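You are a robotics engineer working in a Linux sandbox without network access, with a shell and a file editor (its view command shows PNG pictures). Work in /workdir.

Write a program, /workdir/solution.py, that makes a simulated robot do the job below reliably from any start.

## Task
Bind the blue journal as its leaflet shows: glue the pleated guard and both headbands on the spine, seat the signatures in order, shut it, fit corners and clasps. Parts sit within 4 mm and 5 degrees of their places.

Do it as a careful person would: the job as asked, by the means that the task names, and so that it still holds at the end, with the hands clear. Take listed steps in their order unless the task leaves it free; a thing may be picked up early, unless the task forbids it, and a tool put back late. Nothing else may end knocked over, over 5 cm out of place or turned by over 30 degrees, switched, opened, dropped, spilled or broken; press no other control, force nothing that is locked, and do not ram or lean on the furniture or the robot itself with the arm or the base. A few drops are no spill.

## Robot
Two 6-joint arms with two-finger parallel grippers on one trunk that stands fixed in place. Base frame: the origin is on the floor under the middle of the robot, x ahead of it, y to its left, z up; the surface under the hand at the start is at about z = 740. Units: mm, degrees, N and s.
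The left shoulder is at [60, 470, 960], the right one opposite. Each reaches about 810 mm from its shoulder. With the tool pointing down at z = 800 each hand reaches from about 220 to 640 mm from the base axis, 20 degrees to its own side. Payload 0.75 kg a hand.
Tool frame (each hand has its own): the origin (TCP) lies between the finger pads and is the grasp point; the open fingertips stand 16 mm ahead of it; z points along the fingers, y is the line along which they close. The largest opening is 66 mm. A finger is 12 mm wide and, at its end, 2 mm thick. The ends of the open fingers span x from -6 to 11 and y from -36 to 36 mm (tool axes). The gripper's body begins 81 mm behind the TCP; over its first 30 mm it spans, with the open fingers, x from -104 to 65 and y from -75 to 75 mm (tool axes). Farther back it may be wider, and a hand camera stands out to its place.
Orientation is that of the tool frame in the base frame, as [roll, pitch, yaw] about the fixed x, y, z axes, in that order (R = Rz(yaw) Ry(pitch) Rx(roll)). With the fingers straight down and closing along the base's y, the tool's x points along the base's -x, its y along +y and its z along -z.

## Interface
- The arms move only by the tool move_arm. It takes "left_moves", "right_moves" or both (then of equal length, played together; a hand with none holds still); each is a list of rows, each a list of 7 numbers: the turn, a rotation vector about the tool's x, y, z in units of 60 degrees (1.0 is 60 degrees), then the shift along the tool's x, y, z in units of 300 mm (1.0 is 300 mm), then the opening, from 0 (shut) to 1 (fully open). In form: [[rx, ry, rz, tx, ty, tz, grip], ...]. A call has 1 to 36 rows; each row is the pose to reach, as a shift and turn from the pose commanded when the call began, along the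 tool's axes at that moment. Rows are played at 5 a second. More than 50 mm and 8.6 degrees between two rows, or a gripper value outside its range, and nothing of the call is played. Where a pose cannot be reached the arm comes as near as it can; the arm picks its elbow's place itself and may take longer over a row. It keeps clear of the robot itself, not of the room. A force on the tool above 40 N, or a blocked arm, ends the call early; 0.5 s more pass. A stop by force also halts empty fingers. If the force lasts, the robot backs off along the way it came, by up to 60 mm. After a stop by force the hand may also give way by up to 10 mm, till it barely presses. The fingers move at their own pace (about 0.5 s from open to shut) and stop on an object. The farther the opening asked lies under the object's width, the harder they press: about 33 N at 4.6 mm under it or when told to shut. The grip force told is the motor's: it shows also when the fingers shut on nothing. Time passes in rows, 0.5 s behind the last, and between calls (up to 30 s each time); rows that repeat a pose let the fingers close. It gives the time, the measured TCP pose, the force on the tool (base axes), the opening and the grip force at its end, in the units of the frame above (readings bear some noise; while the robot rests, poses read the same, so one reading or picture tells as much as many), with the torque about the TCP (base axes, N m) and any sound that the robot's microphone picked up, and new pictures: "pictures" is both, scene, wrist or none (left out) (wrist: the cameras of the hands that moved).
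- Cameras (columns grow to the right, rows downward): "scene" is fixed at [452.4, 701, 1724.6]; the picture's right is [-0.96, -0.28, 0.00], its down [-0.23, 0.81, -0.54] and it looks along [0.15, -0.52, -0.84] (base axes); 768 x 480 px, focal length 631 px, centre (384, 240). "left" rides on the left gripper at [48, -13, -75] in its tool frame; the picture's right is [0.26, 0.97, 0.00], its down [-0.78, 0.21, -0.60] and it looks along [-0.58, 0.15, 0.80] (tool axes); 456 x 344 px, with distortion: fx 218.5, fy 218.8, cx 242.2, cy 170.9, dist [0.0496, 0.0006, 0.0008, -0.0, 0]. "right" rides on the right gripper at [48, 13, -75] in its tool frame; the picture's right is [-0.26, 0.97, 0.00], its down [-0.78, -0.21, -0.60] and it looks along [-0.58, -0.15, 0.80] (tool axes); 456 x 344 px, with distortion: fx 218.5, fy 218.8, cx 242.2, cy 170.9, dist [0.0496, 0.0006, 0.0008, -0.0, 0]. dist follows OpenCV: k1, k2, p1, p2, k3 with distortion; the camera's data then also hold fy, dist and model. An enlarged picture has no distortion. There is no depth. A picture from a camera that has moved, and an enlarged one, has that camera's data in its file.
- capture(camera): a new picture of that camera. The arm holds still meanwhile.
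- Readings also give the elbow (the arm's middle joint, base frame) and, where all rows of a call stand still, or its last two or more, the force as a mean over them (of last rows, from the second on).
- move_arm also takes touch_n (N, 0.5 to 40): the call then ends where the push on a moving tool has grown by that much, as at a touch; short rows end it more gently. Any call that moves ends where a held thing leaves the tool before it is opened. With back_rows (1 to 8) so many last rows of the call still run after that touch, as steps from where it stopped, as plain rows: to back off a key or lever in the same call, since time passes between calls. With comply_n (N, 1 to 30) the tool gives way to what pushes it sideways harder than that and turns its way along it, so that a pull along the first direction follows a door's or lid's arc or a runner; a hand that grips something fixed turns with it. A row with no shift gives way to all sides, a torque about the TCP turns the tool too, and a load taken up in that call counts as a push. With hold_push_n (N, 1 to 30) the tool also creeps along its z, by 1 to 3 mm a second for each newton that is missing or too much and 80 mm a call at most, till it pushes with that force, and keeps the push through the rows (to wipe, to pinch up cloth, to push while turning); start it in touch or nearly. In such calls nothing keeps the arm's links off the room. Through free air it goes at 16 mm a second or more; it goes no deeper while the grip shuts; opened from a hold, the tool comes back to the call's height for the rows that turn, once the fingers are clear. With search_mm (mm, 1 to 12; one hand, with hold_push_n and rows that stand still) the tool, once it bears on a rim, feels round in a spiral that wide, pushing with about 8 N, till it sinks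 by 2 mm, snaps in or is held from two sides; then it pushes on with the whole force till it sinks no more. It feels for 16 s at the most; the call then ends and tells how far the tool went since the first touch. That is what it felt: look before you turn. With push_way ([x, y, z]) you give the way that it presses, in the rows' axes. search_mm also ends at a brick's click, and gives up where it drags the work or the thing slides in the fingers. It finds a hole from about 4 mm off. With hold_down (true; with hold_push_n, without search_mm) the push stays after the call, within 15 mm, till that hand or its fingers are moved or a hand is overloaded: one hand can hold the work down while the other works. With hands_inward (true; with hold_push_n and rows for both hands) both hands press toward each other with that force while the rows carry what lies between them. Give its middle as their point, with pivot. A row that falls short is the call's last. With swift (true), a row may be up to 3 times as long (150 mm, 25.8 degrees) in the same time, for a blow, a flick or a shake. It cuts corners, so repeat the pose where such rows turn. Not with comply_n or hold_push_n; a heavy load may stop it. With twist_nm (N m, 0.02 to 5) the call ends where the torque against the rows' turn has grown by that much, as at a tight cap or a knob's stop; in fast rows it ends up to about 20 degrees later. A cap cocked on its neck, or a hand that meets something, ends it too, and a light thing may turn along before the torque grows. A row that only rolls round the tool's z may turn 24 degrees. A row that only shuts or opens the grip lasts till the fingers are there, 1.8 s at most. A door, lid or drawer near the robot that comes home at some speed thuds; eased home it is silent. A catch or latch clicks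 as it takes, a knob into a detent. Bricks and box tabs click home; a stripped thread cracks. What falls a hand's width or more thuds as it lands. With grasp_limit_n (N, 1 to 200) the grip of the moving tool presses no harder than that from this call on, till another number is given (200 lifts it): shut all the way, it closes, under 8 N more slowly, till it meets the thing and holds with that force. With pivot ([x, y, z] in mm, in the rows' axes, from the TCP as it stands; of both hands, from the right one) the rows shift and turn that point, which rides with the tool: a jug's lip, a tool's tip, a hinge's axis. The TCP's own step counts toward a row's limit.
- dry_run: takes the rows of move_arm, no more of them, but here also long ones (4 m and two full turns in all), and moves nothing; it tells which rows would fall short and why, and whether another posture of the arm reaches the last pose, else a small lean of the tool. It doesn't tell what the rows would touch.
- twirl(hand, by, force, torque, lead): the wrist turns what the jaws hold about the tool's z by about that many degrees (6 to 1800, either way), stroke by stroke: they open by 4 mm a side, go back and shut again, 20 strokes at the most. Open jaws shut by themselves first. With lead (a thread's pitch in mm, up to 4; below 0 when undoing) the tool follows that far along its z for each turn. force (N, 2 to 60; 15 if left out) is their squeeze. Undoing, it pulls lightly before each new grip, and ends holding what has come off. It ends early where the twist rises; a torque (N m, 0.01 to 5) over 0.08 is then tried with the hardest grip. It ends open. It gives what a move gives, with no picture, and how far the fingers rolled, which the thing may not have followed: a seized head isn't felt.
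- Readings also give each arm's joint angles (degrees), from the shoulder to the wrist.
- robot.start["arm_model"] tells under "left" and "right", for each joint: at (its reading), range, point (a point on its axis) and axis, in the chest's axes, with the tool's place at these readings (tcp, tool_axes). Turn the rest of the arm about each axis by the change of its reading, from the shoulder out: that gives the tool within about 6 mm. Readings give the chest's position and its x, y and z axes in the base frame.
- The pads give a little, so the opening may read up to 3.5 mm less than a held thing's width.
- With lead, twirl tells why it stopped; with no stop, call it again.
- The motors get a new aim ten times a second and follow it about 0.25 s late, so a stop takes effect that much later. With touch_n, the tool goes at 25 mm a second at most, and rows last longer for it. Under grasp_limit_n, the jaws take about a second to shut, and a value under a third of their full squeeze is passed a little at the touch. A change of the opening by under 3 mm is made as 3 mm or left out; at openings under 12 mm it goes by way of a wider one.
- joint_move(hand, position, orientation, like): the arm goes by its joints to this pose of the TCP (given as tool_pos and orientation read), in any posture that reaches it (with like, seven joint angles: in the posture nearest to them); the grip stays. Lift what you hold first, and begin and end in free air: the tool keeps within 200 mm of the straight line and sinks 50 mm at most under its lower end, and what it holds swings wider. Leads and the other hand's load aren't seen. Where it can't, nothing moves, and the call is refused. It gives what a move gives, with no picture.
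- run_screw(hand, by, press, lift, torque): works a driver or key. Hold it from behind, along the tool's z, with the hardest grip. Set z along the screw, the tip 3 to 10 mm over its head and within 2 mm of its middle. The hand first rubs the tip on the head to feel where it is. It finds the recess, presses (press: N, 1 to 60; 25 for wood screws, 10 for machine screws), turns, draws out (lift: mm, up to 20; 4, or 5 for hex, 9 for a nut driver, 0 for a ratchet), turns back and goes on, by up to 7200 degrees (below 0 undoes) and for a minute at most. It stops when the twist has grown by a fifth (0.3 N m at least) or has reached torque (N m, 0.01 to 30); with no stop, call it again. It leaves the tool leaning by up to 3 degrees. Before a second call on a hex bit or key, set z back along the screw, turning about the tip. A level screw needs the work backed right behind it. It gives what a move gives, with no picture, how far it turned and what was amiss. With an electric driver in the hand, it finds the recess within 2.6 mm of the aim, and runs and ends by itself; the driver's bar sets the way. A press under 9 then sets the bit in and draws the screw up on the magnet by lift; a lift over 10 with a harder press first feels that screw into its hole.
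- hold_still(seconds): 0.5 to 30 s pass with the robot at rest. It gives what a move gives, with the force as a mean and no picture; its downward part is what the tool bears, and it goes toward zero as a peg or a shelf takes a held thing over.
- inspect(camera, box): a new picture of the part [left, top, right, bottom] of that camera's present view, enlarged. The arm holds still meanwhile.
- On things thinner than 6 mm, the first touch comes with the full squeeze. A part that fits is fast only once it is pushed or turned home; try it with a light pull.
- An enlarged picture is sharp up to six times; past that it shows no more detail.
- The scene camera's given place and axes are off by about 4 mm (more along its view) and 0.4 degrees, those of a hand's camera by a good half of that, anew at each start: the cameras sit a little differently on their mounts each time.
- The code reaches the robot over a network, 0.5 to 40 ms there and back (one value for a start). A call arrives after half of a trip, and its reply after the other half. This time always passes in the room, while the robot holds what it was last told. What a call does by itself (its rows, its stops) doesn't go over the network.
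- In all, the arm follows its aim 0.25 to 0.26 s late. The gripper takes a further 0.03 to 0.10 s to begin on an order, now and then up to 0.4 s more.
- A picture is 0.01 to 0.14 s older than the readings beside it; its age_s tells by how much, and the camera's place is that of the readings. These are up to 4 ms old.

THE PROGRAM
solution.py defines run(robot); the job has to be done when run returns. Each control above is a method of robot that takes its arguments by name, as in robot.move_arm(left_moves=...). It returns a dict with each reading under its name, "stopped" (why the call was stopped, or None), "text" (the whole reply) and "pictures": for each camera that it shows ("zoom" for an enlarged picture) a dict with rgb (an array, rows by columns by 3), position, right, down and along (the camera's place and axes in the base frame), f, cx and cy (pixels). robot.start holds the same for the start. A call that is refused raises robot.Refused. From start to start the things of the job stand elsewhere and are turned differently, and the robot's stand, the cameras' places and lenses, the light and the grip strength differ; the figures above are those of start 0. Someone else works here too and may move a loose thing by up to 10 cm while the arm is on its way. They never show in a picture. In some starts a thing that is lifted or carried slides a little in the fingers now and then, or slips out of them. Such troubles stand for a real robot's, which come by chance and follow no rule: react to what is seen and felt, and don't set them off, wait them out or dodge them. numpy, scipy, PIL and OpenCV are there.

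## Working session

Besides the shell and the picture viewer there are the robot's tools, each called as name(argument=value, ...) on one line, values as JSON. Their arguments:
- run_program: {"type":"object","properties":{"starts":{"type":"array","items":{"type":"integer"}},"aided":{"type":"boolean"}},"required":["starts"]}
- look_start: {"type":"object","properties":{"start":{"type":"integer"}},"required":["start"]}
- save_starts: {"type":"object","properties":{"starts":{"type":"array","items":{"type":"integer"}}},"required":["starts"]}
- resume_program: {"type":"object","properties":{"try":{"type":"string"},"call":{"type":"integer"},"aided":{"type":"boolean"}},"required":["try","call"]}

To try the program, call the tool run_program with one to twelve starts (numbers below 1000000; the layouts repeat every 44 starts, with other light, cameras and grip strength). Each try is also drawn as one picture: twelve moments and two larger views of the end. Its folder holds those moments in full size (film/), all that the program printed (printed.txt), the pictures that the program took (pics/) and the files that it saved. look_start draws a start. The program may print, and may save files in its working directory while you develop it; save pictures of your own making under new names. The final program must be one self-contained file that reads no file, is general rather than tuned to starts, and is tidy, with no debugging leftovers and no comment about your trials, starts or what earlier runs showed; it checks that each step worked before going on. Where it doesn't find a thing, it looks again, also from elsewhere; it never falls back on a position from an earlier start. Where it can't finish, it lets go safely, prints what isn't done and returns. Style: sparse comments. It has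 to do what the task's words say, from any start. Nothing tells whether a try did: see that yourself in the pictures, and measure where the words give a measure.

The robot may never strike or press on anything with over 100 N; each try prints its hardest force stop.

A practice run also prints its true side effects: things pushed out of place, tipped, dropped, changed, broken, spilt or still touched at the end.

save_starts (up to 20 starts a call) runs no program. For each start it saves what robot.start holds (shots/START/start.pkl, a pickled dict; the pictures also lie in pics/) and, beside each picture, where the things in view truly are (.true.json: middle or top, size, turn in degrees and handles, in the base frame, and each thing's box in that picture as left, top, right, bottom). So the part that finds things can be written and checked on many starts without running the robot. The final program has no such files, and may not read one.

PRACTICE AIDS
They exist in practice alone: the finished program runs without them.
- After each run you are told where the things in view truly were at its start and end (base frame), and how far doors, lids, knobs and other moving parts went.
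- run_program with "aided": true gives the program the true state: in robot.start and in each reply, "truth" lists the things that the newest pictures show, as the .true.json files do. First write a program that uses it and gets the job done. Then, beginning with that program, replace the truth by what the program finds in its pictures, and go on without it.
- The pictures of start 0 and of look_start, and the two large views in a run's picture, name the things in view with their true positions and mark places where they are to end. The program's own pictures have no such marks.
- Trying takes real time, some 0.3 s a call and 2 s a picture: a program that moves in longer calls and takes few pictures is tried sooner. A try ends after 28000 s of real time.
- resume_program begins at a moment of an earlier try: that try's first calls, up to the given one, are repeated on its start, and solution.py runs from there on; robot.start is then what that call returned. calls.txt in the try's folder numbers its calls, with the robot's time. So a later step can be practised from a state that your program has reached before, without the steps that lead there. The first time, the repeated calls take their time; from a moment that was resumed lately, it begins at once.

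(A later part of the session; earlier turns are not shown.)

run_program(starts=[88,94,98,102,107,113,95,96,100,101,110,111], aided=true)

```text
start 88: the program ran to its end; ended at 1491 s after 1263 calls; force stops 0; side effects: none; picture: runs/054_start88/film.png
truly, at the start (base frame, mm): pleated guard middle [556.0, -114.0, 757.0], turned -103.0 degrees; striped headband middle [451.0, -246.0, 756.0], turned 173.0 degrees; striped headband middle [504.0, -296.0, 756.0], turned 102.0 degrees; red tabbed signature middle [492.0, 339.0, 800.0], turned -90.0 degrees; yellow tabbed signature middle [492.0, 263.0, 800.0], turned -90.0 degrees; green tabbed signature middle [492.0, 415.0, 800.0], turned -90.0 degrees; blue tabbed signature middle [492.0, 301.0, 800.0], turned -90.0 degrees; purple tabbed signature middle [492.0, 377.0, 800.0], turned -90.0 degrees; brass corner middle [441.0, -220.0, 776.0], turned -90.0 degrees; brass corner middle [373.0, -220.0, 776.0], turned 90.0 degrees; brass corner middle [441.0, -280.0, 776.0], turned -90.0 degrees; brass corner middle [373.0, -280.0, 776.0], turned 90.0 degrees; brass clasp middle [407.0, -135.0, 760.0], turned -86.0 degrees; brass clasp middle [357.0, -135.0, 760.0], turned -95.0 degrees; case back board middle [502.0, -14.0, 772.0], turned to -0.0 degrees (shut 90.0, open 0.0); case front board middle [502.0, 144.0, 772.0], turned to -0.0 degrees (shut 90.0, open 0.0)
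truly, at the end (base frame, mm): pleated guard middle [502.0, 66.0, 783.0], turned 92.0 degrees; striped headband middle [422.0, 66.0, 782.0], turned -88.0 degrees; red tabbed signature middle [502.0, 82.0, 829.0], turned -88.0 degrees; yellow tabbed signature middle [502.0, 75.0, 829.0], turned -88.0 degrees; green tabbed signature middle [501.0, 68.0, 829.0], turned -88.0 degrees; blue tabbed signature middle [502.0, 60.0, 829.0], turned -88.0 degrees; purple tabbed signature middle [503.0, 51.0, 829.0], turned -88.0 degrees; brass corner middle [426.0, 86.0, 874.0], turned 92.0 degrees; brass corner middle [577.0, 91.0, 874.0], turned -88.0 degrees; brass corner middle [428.0, 38.0, 874.0], turned 92.0 degrees; brass corner middle [578.0, 42.0, 874.0], turned -88.0 degrees; brass clasp middle [470.0, 63.0, 879.0], turned 92.0 degrees; brass clasp middle [533.0, 66.0, 879.0], turned 92.0 degrees; case front board middle [501.0, 90.0, 830.0], turned to 91.6 degrees (shut 90.0, open 0.0); nozzle glue bottle middle [568.0, -272.0, 813.0], turned -90.0 degrees; case back board middle [503.0, 41.0, 830.0], turned to 89.2 degrees (shut 90.0, open 0.0)
truly, parts that move: case back board turns from 90 (shut) to 0 (open) degrees: -0 at the start, -0 to 90.4 on the way, 89.2 at the end; case front board turns from 90 (shut) to 0 (open) degrees: -0 at the start, -0 to 92 on the way, 91.6 at the end
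The journal is bound.

start 94: the program ran to its end; ended at 1225 s after 1046 calls; force stops 0; side effects: none; picture: runs/054_start94/film.png
truly, at the start (base frame, mm): pleated guard middle [477.0, -120.0, 757.0], turned -88.0 degrees; striped headband middle [548.0, -213.0, 756.0], turned 36.0 degrees; striped headband middle [596.0, -230.0, 748.0], turned 102.0 degrees; red tabbed signature middle [442.0, 339.0, 800.0], turned -90.0 degrees; yellow tabbed signature middle [442.0, 263.0, 800.0], turned -90.0 degrees; green tabbed signature middle [442.0, 415.0, 800.0], turned -90.0 degrees; blue tabbed signature middle [442.0, 301.0, 800.0], turned -90.0 degrees; purple tabbed signature middle [442.0, 377.0, 800.0], turned -90.0 degrees; brass corner middle [391.0, -220.0, 776.0], turned -90.0 degrees; brass corner middle [323.0, -220.0, 776.0], turned 90.0 degrees; brass corner middle [391.0, -280.0, 776.0], turned -90.0 degrees; brass corner middle [323.0, -280.0, 776.0], turned 90.0 degrees; brass clasp middle [357.0, -135.0, 760.0], turned -86.0 degrees; brass clasp middle [307.0, -135.0, 760.0], turned -95.0 degrees; case back board middle [452.0, -14.0, 772.0], turned to -0.0 degrees (shut 90.0, open 0.0); nozzle glue bottle middle [517.0, -270.0, 813.0], turned -90.0 degrees
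truly, at the end (base frame, mm): pleated guard middle [450.0, 64.0, 783.0], turned -89.0 degrees; striped headband middle [369.0, 63.0, 782.0], turned 92.0 degrees; red tabbed signature middle [450.0, 81.0, 829.0], turned -89.0 degrees; yellow tabbed signature middle [449.0, 73.0, 829.0], turned -89.0 degrees; green tabbed signature middle [450.0, 67.0, 829.0], turned -89.0 degrees; blue tabbed signature middle [450.0, 60.0, 829.0], turned -89.0 degrees; purple tabbed signature middle [451.0, 52.0, 829.0], turned -89.0 degrees; brass corner middle [390.0, -221.0, 776.0], turned -90.0 degrees; brass corner middle [321.0, -221.0, 776.0], turned 90.0 degrees; brass corner middle [390.0, -281.0, 776.0], turned -90.0 degrees; brass corner middle [322.0, -281.0, 776.0], turned 90.0 degrees; brass clasp middle [356.0, -136.0, 760.0], turned -86.0 degrees; brass clasp middle [126.0, -151.0, 58.0], turned -30.0 degrees; nozzle glue bottle middle [516.0, -271.0, 813.0], turned -90.0 degrees; case front board middle [450.0, 91.0, 830.0], turned to 89.4 degrees (shut 90.0, open 0.0); case back board middle [451.0, 40.0, 830.0], turned to 89.9 degrees (shut 90.0, open 0.0)
truly, parts that move: case back board turns from 90 (shut) to 0 (open) degrees: -0 at the start, -0 to 90.2 on the way, 89.9 at the end; case front board turns from 90 (shut) to 0 (open) degrees: -0 at the start, -0 to 90 on the way, 89.4 at the end
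Not done: a clasp; a clasp; a corner; a corner; a corner; a corner; the last squaring of the boards

start 98: the program ran to its end; ended at 1463 s after 1281 calls; force stops 0; side effects: none; picture: runs/054_start98/film.png
truly, at the start (base frame, mm): pleated guard middle [477.0, -70.0, 757.0], turned -88.0 degrees; striped headband middle [451.0, -159.0, 756.0], turned -160.0 degrees; striped headband middle [586.0, -190.0, 753.0], turned 25.0 degrees; red tabbed signature middle [442.0, 389.0, 800.0], turned -90.0 degrees; yellow tabbed signature middle [442.0, 313.0, 800.0], turned -90.0 degrees; green tabbed signature middle [442.0, 465.0, 800.0], turned -90.0 degrees; blue tabbed signature middle [442.0, 351.0, 800.0], turned -90.0 degrees; purple tabbed signature middle [442.0, 427.0, 800.0], turned -90.0 degrees; brass corner middle [391.0, -170.0, 776.0], turned -90.0 degrees; brass corner middle [323.0, -170.0, 776.0], turned 90.0 degrees; brass corner middle [391.0, -230.0, 776.0], turned -90.0 degrees; brass corner middle [323.0, -230.0, 776.0], turned 90.0 degrees; brass clasp middle [357.0, -85.0, 760.0], turned -86.0 degrees; brass clasp middle [307.0, -85.0, 760.0], turned -95.0 degrees; nozzle glue bottle middle [517.0, -220.0, 813.0], turned -90.0 degrees; case back board middle [452.0, 36.0, 772.0], turned to -0.0 degrees (shut 90.0, open 0.0)
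truly, at the end (base frame, mm): pleated guard middle [450.0, 118.0, 783.0], turned -89.0 degrees; striped headband middle [369.0, 117.0, 782.0], turned 91.0 degrees; red tabbed signature middle [449.0, 132.0, 829.0], turned -89.0 degrees; yellow tabbed signature middle [450.0, 125.0, 829.0], turned -89.0 degrees; green tabbed signature middle [449.0, 118.0, 829.0], turned -89.0 degrees; blue tabbed signature middle [449.0, 110.0, 829.0], turned -89.0 degrees; purple tabbed signature middle [450.0, 103.0, 829.0], turned -89.0 degrees; brass corner middle [374.0, 143.0, 874.0], turned 92.0 degrees; brass corner middle [525.0, 146.0, 874.0], turned -89.0 degrees; brass corner middle [525.0, 98.0, 874.0], turned -89.0 degrees; brass corner middle [374.0, 94.0, 874.0], turned 92.0 degrees; brass clasp middle [480.0, 122.0, 879.0], turned 91.0 degrees; brass clasp middle [418.0, 119.0, 879.0], turned 91.0 degrees; case front board middle [449.0, 144.0, 830.0], turned to 89.7 degrees (shut 90.0, open 0.0); nozzle glue bottle middle [517.0, -219.0, 813.0], turned -90.0 degrees; case back board middle [450.0, 95.0, 830.0], turned to 91.4 degrees (shut 90.0, open 0.0)
truly, parts that move: case back board turns from 90 (shut) to 0 (open) degrees: -0 at the start, -0 to 91.5 on the way, 91.4 at the end; case front board turns from 90 (shut) to 0 (open) degrees: -0 at the start, -0 to 90.5 on the way, 89.7 at the end
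The journal is bound.

start 102: the program ran to its end; ended at 1523 s after 1265 calls; force stops 0; side effects: none; picture: runs/054_start102/film.png
truly, at the start (base frame, mm): pleated guard middle [477.0, -70.0, 757.0], turned -88.0 degrees; striped headband middle [332.0, -253.0, 756.0], turned -174.0 degrees; striped headband middle [419.0, -295.0, 744.0], turned -33.0 degrees; red tabbed signature middle [442.0, 389.0, 800.0], turned -90.0 degrees; yellow tabbed signature middle [442.0, 313.0, 800.0], turned -90.0 degrees; green tabbed signature middle [442.0, 465.0, 800.0], turned -90.0 degrees; blue tabbed signature middle [442.0, 351.0, 800.0], turned -90.0 degrees; purple tabbed signature middle [442.0, 427.0, 800.0], turned -90.0 degrees; brass corner middle [391.0, -170.0, 776.0], turned -90.0 degrees; brass corner middle [323.0, -170.0, 776.0], turned 90.0 degrees; brass corner middle [391.0, -230.0, 776.0], turned -90.0 degrees; brass corner middle [323.0, -230.0, 776.0], turned 90.0 degrees; brass clasp middle [357.0, -85.0, 760.0], turned -86.0 degrees; brass clasp middle [307.0, -85.0, 760.0], turned -95.0 degrees; case back board middle [452.0, 36.0, 772.0], turned to -0.0 degrees (shut 90.0, open 0.0); blue journal case middle [452.0, 115.0, 772.0], turned -90.0 degrees
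truly, at the end (base frame, mm): pleated guard middle [453.0, 118.0, 783.0], turned -89.0 degrees; striped headband middle [371.0, 117.0, 782.0], turned 91.0 degrees; red tabbed signature middle [452.0, 133.0, 829.0], turned -89.0 degrees; yellow tabbed signature middle [452.0, 127.0, 829.0], turned -89.0 degrees; green tabbed signature middle [452.0, 121.0, 829.0], turned -89.0 degrees; blue tabbed signature middle [453.0, 113.0, 829.0], turned -89.0 degrees; purple tabbed signature middle [454.0, 106.0, 829.0], turned -89.0 degrees; brass corner middle [377.0, 144.0, 874.0], turned 91.0 degrees; brass corner middle [528.0, 146.0, 874.0], turned -89.0 degrees; brass corner middle [528.0, 96.0, 874.0], turned -89.0 degrees; brass corner middle [376.0, 94.0, 874.0], turned 92.0 degrees; brass clasp middle [420.0, 120.0, 879.0], turned 91.0 degrees; brass clasp middle [485.0, 121.0, 879.0], turned 91.0 degrees; case front board middle [452.0, 144.0, 830.0], turned to 89.3 degrees (shut 90.0, open 0.0); nozzle glue bottle middle [518.0, -217.0, 813.0], turned -90.0 degrees; case back board middle [453.0, 94.0, 830.0], turned to 90.7 degrees (shut 90.0, open 0.0)
truly, parts that move: case back board turns from 90 (shut) to 0 (open) degrees: -0 at the start, -0 to 90.8 on the way, 90.7 at the end; case front board turns from 90 (shut) to 0 (open) degrees: -0 at the start, -0 to 90.1 on the way, 89.3 at the end
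The journal is bound.

start 107: the program ran to its end; ended at 1458 s after 1258 calls; force stops 0; side effects: none; picture: runs/054_start107/film.png
truly, at the start (base frame, mm): pleated guard middle [477.0, -70.0, 757.0], turned -88.0 degrees; striped headband middle [453.0, -289.0, 744.0], turned -166.0 degrees; striped headband middle [506.0, -148.0, 756.0], turned 163.0 degrees; red tabbed signature middle [442.0, 389.0, 800.0], turned -90.0 degrees; yellow tabbed signature middle [442.0, 313.0, 800.0], turned -90.0 degrees; green tabbed signature middle [442.0, 465.0, 800.0], turned -90.0 degrees; blue tabbed signature middle [442.0, 351.0, 800.0], turned -90.0 degrees; purple tabbed signature middle [442.0, 427.0, 800.0], turned -90.0 degrees; brass corner middle [391.0, -170.0, 776.0], turned -90.0 degrees; brass corner middle [323.0, -170.0, 776.0], turned 90.0 degrees; brass corner middle [391.0, -230.0, 776.0], turned -90.0 degrees; brass corner middle [323.0, -230.0, 776.0], turned 90.0 degrees; brass clasp middle [357.0, -85.0, 760.0], turned -86.0 degrees; brass clasp middle [307.0, -85.0, 760.0], turned -95.0 degrees; case back board middle [452.0, 36.0, 772.0], turned to -0.0 degrees (shut 90.0, open 0.0); blue journal case middle [452.0, 115.0, 772.0], turned -90.0 degrees
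truly, at the end (base frame, mm): pleated guard middle [455.0, 116.0, 783.0], turned -89.0 degrees; striped headband middle [375.0, 115.0, 782.0], turned -89.0 degrees; red tabbed signature middle [455.0, 130.0, 829.0], turned -89.0 degrees; yellow tabbed signature middle [454.0, 123.0, 829.0], turned -89.0 degrees; green tabbed signature middle [455.0, 117.0, 829.0], turned -89.0 degrees; blue tabbed signature middle [454.0, 111.0, 829.0], turned -89.0 degrees; purple tabbed signature middle [454.0, 102.0, 829.0], turned -89.0 degrees; brass corner middle [378.0, 140.0, 874.0], turned 91.0 degrees; brass corner middle [528.0, 142.0, 874.0], turned -89.0 degrees; brass corner middle [379.0, 89.0, 874.0], turned 91.0 degrees; brass corner middle [529.0, 92.0, 874.0], turned -89.0 degrees; brass clasp middle [421.0, 115.0, 879.0], turned 91.0 degrees; brass clasp middle [485.0, 116.0, 879.0], turned 91.0 degrees; nozzle glue bottle middle [519.0, -220.0, 813.0], turned -90.0 degrees; case front board middle [453.0, 141.0, 830.0], turned to 90.0 degrees (shut 90.0, open 0.0); case back board middle [454.0, 91.0, 830.0], turned to 89.7 degrees (shut 90.0, open 0.0)
truly, parts that move: case back board turns from 90 (shut) to 0 (open) degrees: -0 at the start, -3 to 90 on the way, 89.7 at the end; case front board turns from 90 (shut) to 0 (open) degrees: -0 at the start, -0 to 90.1 on the way, 90 at the end
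The journal is bound.

start 113: the program ran to its end; ended at 1600 s after 1300 calls; force stops 0; side effects: none; picture: runs/054_start113/film.png
truly, at the start (base frame, mm): pleated guard middle [325.0, 27.0, 754.0], turned 2.0 degrees; striped headband middle [464.0, -310.0, 756.0], turned -146.0 degrees; striped headband middle [489.0, -200.0, 756.0], turned -9.0 degrees; red tabbed signature middle [492.0, 339.0, 800.0], turned -90.0 degrees; yellow tabbed signature middle [492.0, 263.0, 800.0], turned -90.0 degrees; green tabbed signature middle [492.0, 415.0, 800.0], turned -90.0 degrees; blue tabbed signature middle [492.0, 301.0, 800.0], turned -90.0 degrees; purple tabbed signature middle [492.0, 377.0, 800.0], turned -90.0 degrees; brass corner middle [441.0, -220.0, 776.0], turned -90.0 degrees; brass corner middle [373.0, -220.0, 776.0], turned 90.0 degrees; brass corner middle [441.0, -280.0, 776.0], turned -90.0 degrees; brass corner middle [373.0, -280.0, 776.0], turned 90.0 degrees; brass clasp middle [489.0, -133.0, 760.0], turned -102.0 degrees; brass clasp middle [401.0, -131.0, 760.0], turned 155.0 degrees; case back board middle [502.0, -14.0, 772.0], turned to -0.0 degrees (shut 90.0, open 0.0); blue journal case middle [502.0, 65.0, 772.0], turned -90.0 degrees
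truly, at the end (base frame, mm): pleated guard middle [506.0, 66.0, 783.0], turned 91.0 degrees; striped headband middle [425.0, 66.0, 782.0], turned -90.0 degrees; yellow tabbed signature middle [505.0, 75.0, 829.0], turned -89.0 degrees; green tabbed signature middle [506.0, 69.0, 829.0], turned -89.0 degrees; blue tabbed signature middle [505.0, 61.0, 829.0], turned -89.0 degrees; purple tabbed signature middle [507.0, 54.0, 829.0], turned -89.0 degrees; brass corner middle [429.0, 86.0, 874.0], turned 91.0 degrees; brass corner middle [579.0, 89.0, 874.0], turned -89.0 degrees; brass corner middle [431.0, 42.0, 874.0], turned 91.0 degrees; brass corner middle [580.0, 45.0, 874.0], turned -89.0 degrees; brass clasp middle [536.0, 69.0, 879.0], turned 91.0 degrees; brass clasp middle [473.0, 67.0, 879.0], turned -89.0 degrees; nozzle glue bottle middle [569.0, -270.0, 813.0], turned -89.0 degrees; case front board middle [505.0, 90.0, 830.0], turned to 92.0 degrees (shut 90.0, open 0.0); case back board middle [506.0, 42.0, 830.0], turned to 90.6 degrees (shut 90.0, open 0.0); blue journal case middle [505.0, 67.0, 772.0], turned -89.0 degrees
truly, parts that move: case back board turns from 90 (shut) to 0 (open) degrees: -0 at the start, -0 to 92 on the way, 90.6 at the end; case front board turns from 90 (shut) to 0 (open) degrees: -0 at the start, -0 to 92 on the way, 92 at the end
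The journal is bound.

start 95: the program ran to its end; ended at 1437 s after 1227 calls; force stops 0; side effects: none; picture: runs/054_start95/film.png
truly, at the start (base frame, mm): pleated guard middle [527.0, -120.0, 757.0], turned -88.0 degrees; striped headband middle [575.0, -311.0, 756.0], turned 160.0 degrees; striped headband middle [530.0, -205.0, 756.0], turned -174.0 degrees; red tabbed signature middle [492.0, 339.0, 800.0], turned -90.0 degrees; yellow tabbed signature middle [492.0, 263.0, 800.0], turned -90.0 degrees; green tabbed signature middle [492.0, 415.0, 800.0], turned -90.0 degrees; blue tabbed signature middle [492.0, 301.0, 800.0], turned -90.0 degrees; purple tabbed signature middle [492.0, 377.0, 800.0], turned -90.0 degrees; brass corner middle [441.0, -220.0, 776.0], turned -90.0 degrees; brass corner middle [373.0, -220.0, 776.0], turned 90.0 degrees; brass corner middle [441.0, -280.0, 776.0], turned -90.0 degrees; brass corner middle [373.0, -280.0, 776.0], turned 90.0 degrees; brass clasp middle [407.0, -135.0, 760.0], turned -86.0 degrees; brass clasp middle [357.0, -135.0, 760.0], turned -95.0 degrees; case front board middle [502.0, 144.0, 772.0], turned to -0.0 degrees (shut 90.0, open 0.0); blue journal case middle [502.0, 65.0, 772.0], turned -90.0 degrees
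truly, at the end (base frame, mm): pleated guard middle [502.0, 63.0, 783.0], turned -89.0 degrees; striped headband middle [422.0, 62.0, 782.0], turned 92.0 degrees; red tabbed signature middle [502.0, 79.0, 829.0], turned -89.0 degrees; yellow tabbed signature middle [501.0, 71.0, 829.0], turned -89.0 degrees; green tabbed signature middle [503.0, 63.0, 829.0], turned -89.0 degrees; blue tabbed signature middle [502.0, 55.0, 829.0], turned -89.0 degrees; purple tabbed signature middle [503.0, 48.0, 829.0], turned -89.0 degrees; brass corner middle [425.0, 86.0, 874.0], turned 92.0 degrees; brass corner middle [576.0, 90.0, 874.0], turned -88.0 degrees; brass corner middle [577.0, 41.0, 874.0], turned -88.0 degrees; brass corner middle [427.0, 36.0, 874.0], turned 92.0 degrees; brass clasp middle [532.0, 65.0, 879.0], turned 92.0 degrees; brass clasp middle [470.0, 62.0, 879.0], turned 91.0 degrees; case front board middle [501.0, 88.0, 830.0], turned to 90.0 degrees (shut 90.0, open 0.0); nozzle glue bottle middle [567.0, -272.0, 813.0], turned -90.0 degrees; case back board middle [502.0, 38.0, 830.0], turned to 90.4 degrees (shut 90.0, open 0.0)
truly, parts that move: case front board turns from 90 (shut) to 0 (open) degrees: -0 at the start, -0 to 90.6 on the way, 90 at the end; case back board turns from 90 (shut) to 0 (open) degrees: -0 at the start, -0 to 90.5 on the way, 90.4 at the end
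The journal is bound.

start 96: the program ran to its end; ended at 1732 s after 1543 calls; force stops 0; side effects: none; picture: runs/054_start96/film.png
truly, at the start (base frame, mm): pleated guard middle [477.0, -70.0, 757.0], turned -88.0 degrees; striped headband middle [431.0, -270.0, 756.0], turned -143.0 degrees; striped headband middle [568.0, -195.0, 756.0], turned -4.0 degrees; red tabbed signature middle [442.0, 389.0, 800.0], turned -90.0 degrees; yellow tabbed signature middle [442.0, 313.0, 800.0], turned -90.0 degrees; green tabbed signature middle [442.0, 465.0, 800.0], turned -90.0 degrees; blue tabbed signature middle [442.0, 351.0, 800.0], turned -90.0 degrees; purple tabbed signature middle [442.0, 427.0, 800.0], turned -90.0 degrees; brass corner middle [391.0, -170.0, 776.0], turned -90.0 degrees; brass corner middle [323.0, -170.0, 776.0], turned 90.0 degrees; brass corner middle [391.0, -230.0, 776.0], turned -90.0 degrees; brass corner middle [323.0, -230.0, 776.0], turned 90.0 degrees; brass clasp middle [357.0, -85.0, 760.0], turned -86.0 degrees; brass clasp middle [307.0, -85.0, 760.0], turned -95.0 degrees; case back board middle [452.0, 36.0, 772.0], turned to -0.0 degrees (shut 90.0, open 0.0); nozzle glue bottle middle [517.0, -220.0, 813.0], turned -90.0 degrees
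truly, at the end (base frame, mm): pleated guard middle [453.0, 115.0, 783.0], turned -90.0 degrees; striped headband middle [372.0, 116.0, 782.0], turned 90.0 degrees; red tabbed signature middle [452.0, 131.0, 829.0], turned -90.0 degrees; yellow tabbed signature middle [452.0, 124.0, 829.0], turned -90.0 degrees; green tabbed signature middle [452.0, 117.0, 829.0], turned -90.0 degrees; blue tabbed signature middle [452.0, 110.0, 829.0], turned -90.0 degrees; purple tabbed signature middle [453.0, 100.0, 829.0], turned -90.0 degrees; brass corner middle [377.0, 139.0, 874.0], turned 91.0 degrees; brass corner middle [527.0, 140.0, 874.0], turned -90.0 degrees; brass corner middle [528.0, 91.0, 874.0], turned -90.0 degrees; brass corner middle [377.0, 90.0, 874.0], turned 91.0 degrees; brass clasp middle [485.0, 115.0, 879.0], turned 91.0 degrees; brass clasp middle [420.0, 114.0, 879.0], turned 90.0 degrees; nozzle glue bottle middle [518.0, -218.0, 813.0], turned -90.0 degrees; case front board middle [452.0, 140.0, 830.0], turned to 91.0 degrees (shut 90.0, open 0.0); case back board middle [453.0, 91.0, 830.0], turned to 89.8 degrees (shut 90.0, open 0.0)
truly, parts that move: case back board turns from 90 (shut) to 0 (open) degrees: -0 at the start, -0.1 to 90.1 on the way, 89.8 at the end; case front board turns from 90 (shut) to 0 (open) degrees: -0 at the start, -0 to 91 on the way, 91 at the end
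The journal is bound.

start 100: the program ran to its end; ended at 1558 s after 1287 calls; force stops 0; side effects: none; picture: runs/054_start100/film.png
truly, at the start (base frame, mm): pleated guard middle [477.0, -120.0, 757.0], turned -88.0 degrees; striped headband middle [488.0, -192.0, 756.0], turned -75.0 degrees; striped headband middle [453.0, -306.0, 756.0], turned -116.0 degrees; red tabbed signature middle [442.0, 339.0, 800.0], turned -90.0 degrees; yellow tabbed signature middle [442.0, 263.0, 800.0], turned -90.0 degrees; green tabbed signature middle [442.0, 415.0, 800.0], turned -90.0 degrees; blue tabbed signature middle [442.0, 301.0, 800.0], turned -90.0 degrees; purple tabbed signature middle [442.0, 377.0, 800.0], turned -90.0 degrees; brass corner middle [392.0, -220.0, 776.0], turned -90.0 degrees; brass corner middle [323.0, -220.0, 776.0], turned 90.0 degrees; brass corner middle [392.0, -280.0, 776.0], turned -90.0 degrees; brass corner middle [323.0, -280.0, 776.0], turned 90.0 degrees; brass clasp middle [357.0, -135.0, 760.0], turned -86.0 degrees; brass clasp middle [307.0, -135.0, 760.0], turned -95.0 degrees; case back board middle [452.0, -14.0, 772.0], turned to -0.0 degrees (shut 90.0, open 0.0); nozzle glue bottle middle [517.0, -270.0, 813.0], turned -90.0 degrees
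truly, at the end (base frame, mm): pleated guard middle [452.0, 66.0, 783.0], turned -89.0 degrees; striped headband middle [373.0, 65.0, 782.0], turned -89.0 degrees; red tabbed signature middle [452.0, 83.0, 829.0], turned -89.0 degrees; yellow tabbed signature middle [453.0, 75.0, 829.0], turned -89.0 degrees; green tabbed signature middle [453.0, 66.0, 829.0], turned -89.0 degrees; blue tabbed signature middle [452.0, 59.0, 829.0], turned -89.0 degrees; purple tabbed signature middle [452.0, 52.0, 829.0], turned -89.0 degrees; brass corner middle [376.0, 91.0, 874.0], turned 91.0 degrees; brass corner middle [527.0, 94.0, 874.0], turned -89.0 degrees; brass corner middle [528.0, 45.0, 874.0], turned -89.0 degrees; brass corner middle [377.0, 43.0, 874.0], turned 91.0 degrees; brass clasp middle [420.0, 69.0, 879.0], turned 91.0 degrees; brass clasp middle [484.0, 70.0, 879.0], turned 91.0 degrees; nozzle glue bottle middle [518.0, -270.0, 813.0], turned -90.0 degrees; case front board middle [451.0, 92.0, 830.0], turned to 89.8 degrees (shut 90.0, open 0.0); case back board middle [452.0, 43.0, 830.0], turned to 91.2 degrees (shut 90.0, open 0.0)
truly, parts that move: case back board turns from 90 (shut) to 0 (open) degrees: -0 at the start, -0 to 91.3 on the way, 91.2 at the end; case front board turns from 90 (shut) to 0 (open) degrees: -0 at the start, -0 to 90 on the way, 89.8 at the end
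The journal is bound.

start 101: the program ran to its end; ended at 1496 s after 1244 calls; force stops 0; side effects: none; picture: runs/054_start101/film.png
truly, at the start (base frame, mm): pleated guard middle [477.0, -70.0, 757.0], turned -88.0 degrees; striped headband middle [440.0, -205.0, 756.0], turned -107.0 degrees; striped headband middle [369.0, -134.0, 756.0], turned -173.0 degrees; red tabbed signature middle [442.0, 389.0, 800.0], turned -90.0 degrees; yellow tabbed signature middle [442.0, 313.0, 800.0], turned -90.0 degrees; green tabbed signature middle [442.0, 465.0, 800.0], turned -90.0 degrees; blue tabbed signature middle [442.0, 351.0, 800.0], turned -90.0 degrees; purple tabbed signature middle [442.0, 427.0, 800.0], turned -90.0 degrees; brass corner middle [391.0, -170.0, 776.0], turned -90.0 degrees; brass corner middle [323.0, -170.0, 776.0], turned 90.0 degrees; brass corner middle [391.0, -230.0, 776.0], turned -90.0 degrees; brass corner middle [323.0, -230.0, 776.0], turned 90.0 degrees; brass clasp middle [357.0, -85.0, 760.0], turned -86.0 degrees; brass clasp middle [307.0, -85.0, 760.0], turned -95.0 degrees; case front board middle [452.0, 194.0, 772.0], turned to -0.0 degrees (shut 90.0, open 0.0); blue journal case middle [452.0, 115.0, 772.0], turned -90.0 degrees
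truly, at the end (base frame, mm): striped headband middle [374.0, 113.0, 782.0], turned -89.0 degrees; red tabbed signature middle [453.0, 128.0, 829.0], turned -88.0 degrees; yellow tabbed signature middle [454.0, 122.0, 829.0], turned -88.0 degrees; green tabbed signature middle [453.0, 116.0, 829.0], turned -88.0 degrees; blue tabbed signature middle [455.0, 107.0, 829.0], turned -88.0 degrees; purple tabbed signature middle [455.0, 100.0, 829.0], turned -88.0 degrees; brass corner middle [378.0, 135.0, 874.0], turned 91.0 degrees; brass corner middle [528.0, 139.0, 874.0], turned -88.0 degrees; brass corner middle [529.0, 95.0, 874.0], turned -88.0 degrees; brass corner middle [379.0, 91.0, 874.0], turned 92.0 degrees; brass clasp middle [485.0, 118.0, 879.0], turned 92.0 degrees; brass clasp middle [421.0, 117.0, 879.0], turned 92.0 degrees; case front board middle [453.0, 138.0, 830.0], turned to 91.7 degrees (shut 90.0, open 0.0); case back board middle [454.0, 91.0, 830.0], turned to 91.5 degrees (shut 90.0, open 0.0); black collar middle [545.0, -465.0, 746.0], turned -90.0 degrees; blue journal case middle [454.0, 115.0, 772.0], turned -88.0 degrees
truly, parts that move: case front board turns from 90 (shut) to 0 (open) degrees: -0 at the start, -0 to 91.7 on the way, 91.7 at the end; case back board turns from 90 (shut) to 0 (open) degrees: -0 at the start, -0 to 92 on the way, 91.5 at the end
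The journal is bound.

start 110: the program ran to its end; ended at 1481 s after 1214 calls; force stops 0; side effects: none; picture: runs/054_start110/film.png
truly, at the start (base frame, mm): pleated guard middle [477.0, -20.0, 757.0], turned -88.0 degrees; striped headband middle [472.0, -90.0, 756.0], turned -84.0 degrees; striped headband middle [441.0, -201.0, 756.0], turned -176.0 degrees; red tabbed signature middle [442.0, 439.0, 800.0], turned -90.0 degrees; yellow tabbed signature middle [442.0, 363.0, 800.0], turned -90.0 degrees; green tabbed signature middle [442.0, 515.0, 800.0], turned -90.0 degrees; blue tabbed signature middle [442.0, 401.0, 800.0], turned -90.0 degrees; purple tabbed signature middle [442.0, 477.0, 800.0], turned -90.0 degrees; brass corner middle [391.0, -120.0, 776.0], turned -90.0 degrees; brass corner middle [323.0, -120.0, 776.0], turned 90.0 degrees; brass corner middle [391.0, -180.0, 776.0], turned -90.0 degrees; brass corner middle [323.0, -180.0, 776.0], turned 90.0 degrees; brass clasp middle [357.0, -35.0, 760.0], turned -86.0 degrees; brass clasp middle [307.0, -35.0, 760.0], turned -95.0 degrees; case back board middle [452.0, 86.0, 772.0], turned to -0.0 degrees (shut 90.0, open 0.0); nozzle glue bottle middle [517.0, -170.0, 813.0], turned -90.0 degrees
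truly, at the end (base frame, mm): pleated guard middle [454.0, 166.0, 783.0], turned -88.0 degrees; striped headband middle [373.0, 164.0, 782.0], turned -88.0 degrees; red tabbed signature middle [453.0, 180.0, 829.0], turned -88.0 degrees; yellow tabbed signature middle [453.0, 173.0, 829.0], turned -88.0 degrees; green tabbed signature middle [453.0, 166.0, 829.0], turned -88.0 degrees; blue tabbed signature middle [453.0, 159.0, 829.0], turned -88.0 degrees; purple tabbed signature middle [453.0, 151.0, 829.0], turned -88.0 degrees; brass corner middle [378.0, 186.0, 874.0], turned 92.0 degrees; brass corner middle [528.0, 191.0, 874.0], turned -89.0 degrees; brass corner middle [529.0, 145.0, 874.0], turned -89.0 degrees; brass corner middle [378.0, 140.0, 874.0], turned 92.0 degrees; brass clasp middle [422.0, 163.0, 879.0], turned 91.0 degrees; brass clasp middle [486.0, 166.0, 879.0], turned 92.0 degrees; case front board middle [452.0, 190.0, 830.0], turned to 91.7 degrees (shut 90.0, open 0.0); case back board middle [454.0, 142.0, 830.0], turned to 90.8 degrees (shut 90.0, open 0.0); nozzle glue bottle middle [521.0, -169.0, 813.0], turned -90.0 degrees
truly, parts that move: case back board turns from 90 (shut) to 0 (open) degrees: -0 at the start, -0 to 91.1 on the way, 90.8 at the end; case front board turns from 90 (shut) to 0 (open) degrees: -0 at the start, -0 to 91.7 on the way, 91.7 at the end
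The journal is bound.

start 111: the program ran to its end; ended at 1525 s after 1235 calls; force stops 0; side effects: none; picture: runs/054_start111/film.png
truly, at the start (base frame, mm): pleated guard middle [568.0, -114.0, 757.0], turned 104.0 degrees; striped headband middle [477.0, -308.0, 756.0], turned 21.0 degrees; striped headband middle [527.0, -318.0, 756.0], turned 100.0 degrees; red tabbed signature middle [542.0, 339.0, 800.0], turned -90.0 degrees; yellow tabbed signature middle [542.0, 263.0, 800.0], turned -90.0 degrees; green tabbed signature middle [542.0, 415.0, 800.0], turned -90.0 degrees; blue tabbed signature middle [542.0, 301.0, 800.0], turned -90.0 degrees; purple tabbed signature middle [542.0, 377.0, 800.0], turned -90.0 degrees; brass corner middle [492.0, -220.0, 776.0], turned -90.0 degrees; brass corner middle [423.0, -220.0, 776.0], turned 90.0 degrees; brass corner middle [492.0, -280.0, 776.0], turned -90.0 degrees; brass corner middle [423.0, -280.0, 776.0], turned 90.0 degrees; brass clasp middle [457.0, -135.0, 760.0], turned -86.0 degrees; brass clasp middle [407.0, -135.0, 760.0], turned -95.0 degrees; case back board middle [552.0, -14.0, 772.0], turned to -0.0 degrees (shut 90.0, open 0.0); nozzle glue bottle middle [617.0, -270.0, 813.0], turned -90.0 degrees
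truly, at the end (base frame, mm): pleated guard middle [555.0, 67.0, 783.0], turned 90.0 degrees; striped headband middle [475.0, 65.0, 782.0], turned -90.0 degrees; red tabbed signature middle [554.0, 83.0, 829.0], turned -90.0 degrees; yellow tabbed signature middle [554.0, 76.0, 829.0], turned -90.0 degrees; green tabbed signature middle [554.0, 66.0, 829.0], turned -90.0 degrees; blue tabbed signature middle [554.0, 59.0, 829.0], turned -90.0 degrees; purple tabbed signature middle [555.0, 52.0, 829.0], turned -90.0 degrees; brass corner middle [478.0, 93.0, 874.0], turned 91.0 degrees; brass corner middle [629.0, 94.0, 874.0], turned -89.0 degrees; brass corner middle [479.0, 45.0, 874.0], turned 91.0 degrees; brass corner middle [630.0, 46.0, 874.0], turned -89.0 degrees; brass clasp middle [585.0, 71.0, 879.0], turned 91.0 degrees; brass clasp middle [522.0, 70.0, 879.0], turned 91.0 degrees; case front board middle [554.0, 93.0, 830.0], turned to 88.9 degrees (shut 90.0, open 0.0); case back board middle [555.0, 44.0, 830.0], turned to 92.0 degrees (shut 90.0, open 0.0); blue journal case middle [554.0, 67.0, 772.0], turned -90.0 degrees
truly, parts that move: case back board turns from 90 (shut) to 0 (open) degrees: -0 at the start, -0 to 92 on the way, 92 at the end; case front board turns from 90 (shut) to 0 (open) degrees: -0 at the start, -0 to 90 on the way, 88.9 at the end
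The journal is bound.
```

```bash
cd /workdir && python3 t70.py 054; ./lg 94 . 220 '^== 14 ' '^== end' | head -30
```

```text
054_start100 G .5,-1.0 z9 B(out) 0.8,-0.5 -1.2,-0.6 cov 89.8 91.2 | S .8,1.6T3 1.6,.8T2 1.5,-1.0 .4,-.8 .2,-.6 | C .5,2.6 .5,2.4 | K max 2.0 n4 z[100, 105]
054_start101 G .3,-1.0 z9 B(out) -0.0,0.3 0.6,-1.3 cov 91.7 91.5 | S -.3,-1.4 .5,-.2T1 -.6,1.0T3 1.1,-.8 .9,-.6 | C -.6,2.1 -.6,2.9 | K max 2.6 n4 z[100, 105]
054_start102 G .5,-1.0 z9 B(out) 1.8,-1.1T7 0.8,-0.9 cov 89.3 90.7 | S -.3,-.4 -.4,.8T1 -.5,2.0T3 .4,1.2T3 1.3,1.4T3 | C -.5,1.4 .5,1.6 | K max 2.3 n4 z[100, 105]
054_start107 G 1.5,-.0 z9 B(out) -1.2,0.4T2 cov 90.0 89.7 | S 1.8,-.4 .6,-.2 1.5,1.0T1 .4,2.2T3 .2,.4T1 | C -.5,-.4 -.5,-.6 | K max 1.4 n4 z[100, 105]
054_start110 G .5,-.0 z9 B(out) 0.8,0.5 -0.2,-0.5 cov 91.7 90.8 | S -.1,-.4 -.3,-.2 -.5,.0 -.7,.2 -1.0,-.6 | C .4,-2.0 .5,-1.0 | K max 2.0 n4 z[100, 105]
054_start111 G .7,-.0 z9 B(out) -0.4,-1.3 cov 88.9 92.0 | S -.2,1.6T2 -.3,1.8T3 -.3,-1.0 -.4,-.8 .5,-.6 | C -1.3,3.7 -.3,3.3 | K max 3.1 n4 z[100, 105]
054_start113 G .6,-1.0 z9 B(out) 0.6,0.6 cov 92.0 90.6 | S -.1,-.4T1 -.2,.8T2 .7,2.0T3 -.5,1.2T3 1.4,1.4T3 | C -1.3,1.4 -.3,.6 | K max 4.0 n4 z[100, 105]
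054_start88 G -.0,-1.0 z9 B(out) 0.3,1.4 cov 91.6 89.2 | S .4,.6T2 .2,.8T3 -1.0,1.0T3 -.2,.2T2 .5,-1.6 | C -.1,-3.0 -1.0,-1.9 | K max 3.2 n4 z[100, 105]
054_start94 G -.5,-1.0 z9 B(out) 1.8,0.4 -0.2,-1.4 cov 89.4 89.9 | S -.0,1.6T3 -1.3,.8T1 -.4,2.0T3 -.6,2.2T3 .1,1.4T3 | C -68.5,-198.1 -298.8,-206.2T180 | K max 324.1 n4 z[-716, -14, 2]
054_start95 G .5,-.0 z9 B(out) -0.2,1.4 1.8,-1.4T10 cov 90.0 90.4 | S 1.0,1.6T2 -.3,.8T2 1.5,-.0 .3,-.8 1.1,-.6 | C -1.5,1.1 .5,-.1 | K max 1.6 n4 z[100, 105]
054_start96 G .5,-1.0 z9 B(out) 0.8,-0.7 0.8,0.7 cov 91.0 89.8 | S -.4,.6T3 -.4,.8T3 -.5,1.0T3 -.5,1.2T3 .4,-1.6 | C .5,-1.3 -.5,-1.7 | K max 1.6 n4 z[100, 105]
054_start98 G .5,-.0 z9 B(out) 0.8,0.3 0.8,0.7 cov 89.7 91.4 | S -.2,-.4 .7,-.2 -.5,.0 -.7,-.8 .2,-.6 | C -1.4,3.3 .5,1.7 | K max 2.7 n4 z[100, 105]
== 14 a clasp call 822 clock 932 cpu 116
  plan what=clasp n=46 cost=3.39 awk=1.86 slants=[20.0 20.0] at=[0 0 -6.0] open=66
  plan what=clasp n=45 cost=3.39 awk=1.73 slants=[20.0 20.0] at=[0 0 -6.0] open=66
  look260 0.77 | tool [1.0 -1.2 -0.1 0.4 0.4 0.1] | clasp 0.77 [-0.1 -0.8 -0.1 0 0 0.3]
  look262 0.77 | tool [0.2 -0.3 -0.4 0.1 0 0.1] | clasp 0.76 [-0.1 -0.2 0 0 0 0.2]
  take end=[-0.6 -0.3 0.2 0.1 -0.2 0.8] gap=57.90 what=clasp est=[221.4 -200.5 759.7][0 0] true=[224.0 -195.0 760.0]y-96T0
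  >> 838 move_arm stopped in row 6 (right hand): the held thing left the tool
  at check:757 < play:878 < follow:808 < line:811 < take:1543 < fetch:1908
Trouble: the clasp slipped from the fingers
  opened [-1.4 -0.7 -0.2 0.1 0.3 0.2]
  find what=binding board share=0.81 p=[366.4 0.5 774.0] yaw=0.13
  find what=case share=0.72 p=[365.7 0.6 774.2] yaw=1.76
== 14 a clasp call 853 clock 964 cpu 120
  look264 0.82 | tool [0.2 -0.1 0.3 0.1 -0.1 -0.1]
  look265 0.76 | tool [0.8 -0.2 -0.4 0 0.1 0.1]
  look266 0.7 | tool [-0.6 -0.2 0.5 0 0 0.1]
  look267 0.87 | tool [-0.1 -0.1 0.6 0 0 0]
  lead 268 00 [272.2 -251.7] clasp [286.3 -241.0 -26.1] y135 T90
  look269 0.78 | tool [0.2 0.4 -0.4 0 0 0.1]
  look270 0.84 | tool [-0.2 -0.8 0.2 0.2 -0.1 -0.1]
  lead 271 0.49 [261.4 -222.9] clasp [274.6 -222.8 -26.1] y131 T90
  loc 272 right 0 0 [0 0 0 0 0 0]
  look273 0 | tool [0 0 0 0 0 0]
  second 274 00 [274.6 -222.8] clasp [289.3 -224.4 -26.1] y18 T90
  look275 0.87 | tool [0.7 0.1 0 0 0.1 0]
  lead 276 00 [283.8 -195.0] clasp [288.7 -208.0 -26.1] y44 T90
  lead 277 00 [272.0 -255.2] clasp [287.3 -243.9 -26.1] y85 T90
  look278 0.77 | tool [-0.1 -0.4 0.6 0.1 0 0.1]
  lead 279 00 [269.6 -239.3] clasp [282.8 -236.5 -26.1] y126 T90
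  look280 0.79 | tool [0 0.2 -0.2 0.1 0 0]
```

```bash
cd /workdir && ls && wc -l src/*.py
```

```text
__pycache__
base0.py
build.sh
cal.pkl
ck.py
dbg.py
dbg_old.py
dev.py
e.py
e1.py
e10.py
e11.py
e12.py
e2.py
e3.py
e4.py
e5.py
e6.py
e7.py
e8.py
e9.py
e_old.py
ed.py
fing.pkl
fitp.py
fm.pkl
kin.py
lg
lp
ltr
mont.py
o.txt
o1.txt
o_rows.npy
off.py
p1.py
pics
rep.py
runs
shots
show.py
solution.py
src
src_ctx11
src_ctx5
src_ctx6
src_ctx7
src_ctx8
src_ctx9
start0
t1.py
t10.py
t11.py
t12.py
t13.py
t14.py
t15.py
t16.py
t17.py
t18.py
t19.py
t2.py
t20.py
t21.py
t22.py
t23.py
t24.py
t25.py
t26.py
t27.py
t28.py
t29.py
t3.py
t30.py
t31.py
t32.py
t4.py
t40.py
t41.py
t42.py
t43.py
t44.py
t45.py
t46.py
t47.py
t48.py
t49.py
t5.py
t50.py
t51.py
t52.py
t53.py
t6.py
t60.py
t61.py
t62.py
t63.py
t7.py
t70.py
t71.py
t72.py
t73.py
t74.py
t8.py
t9.py
v
x.py
x_tug.py
    86 src/a_geom.py
   400 src/b_fit.py
    83 src/c_models.py
    45 src/d_kin.py
   279 src/e_hand.py
   253 src/f_bench.py
   278 src/g_find.py
   329 src/h_grasp.py
   503 src/i_job.py
  2256 total
```

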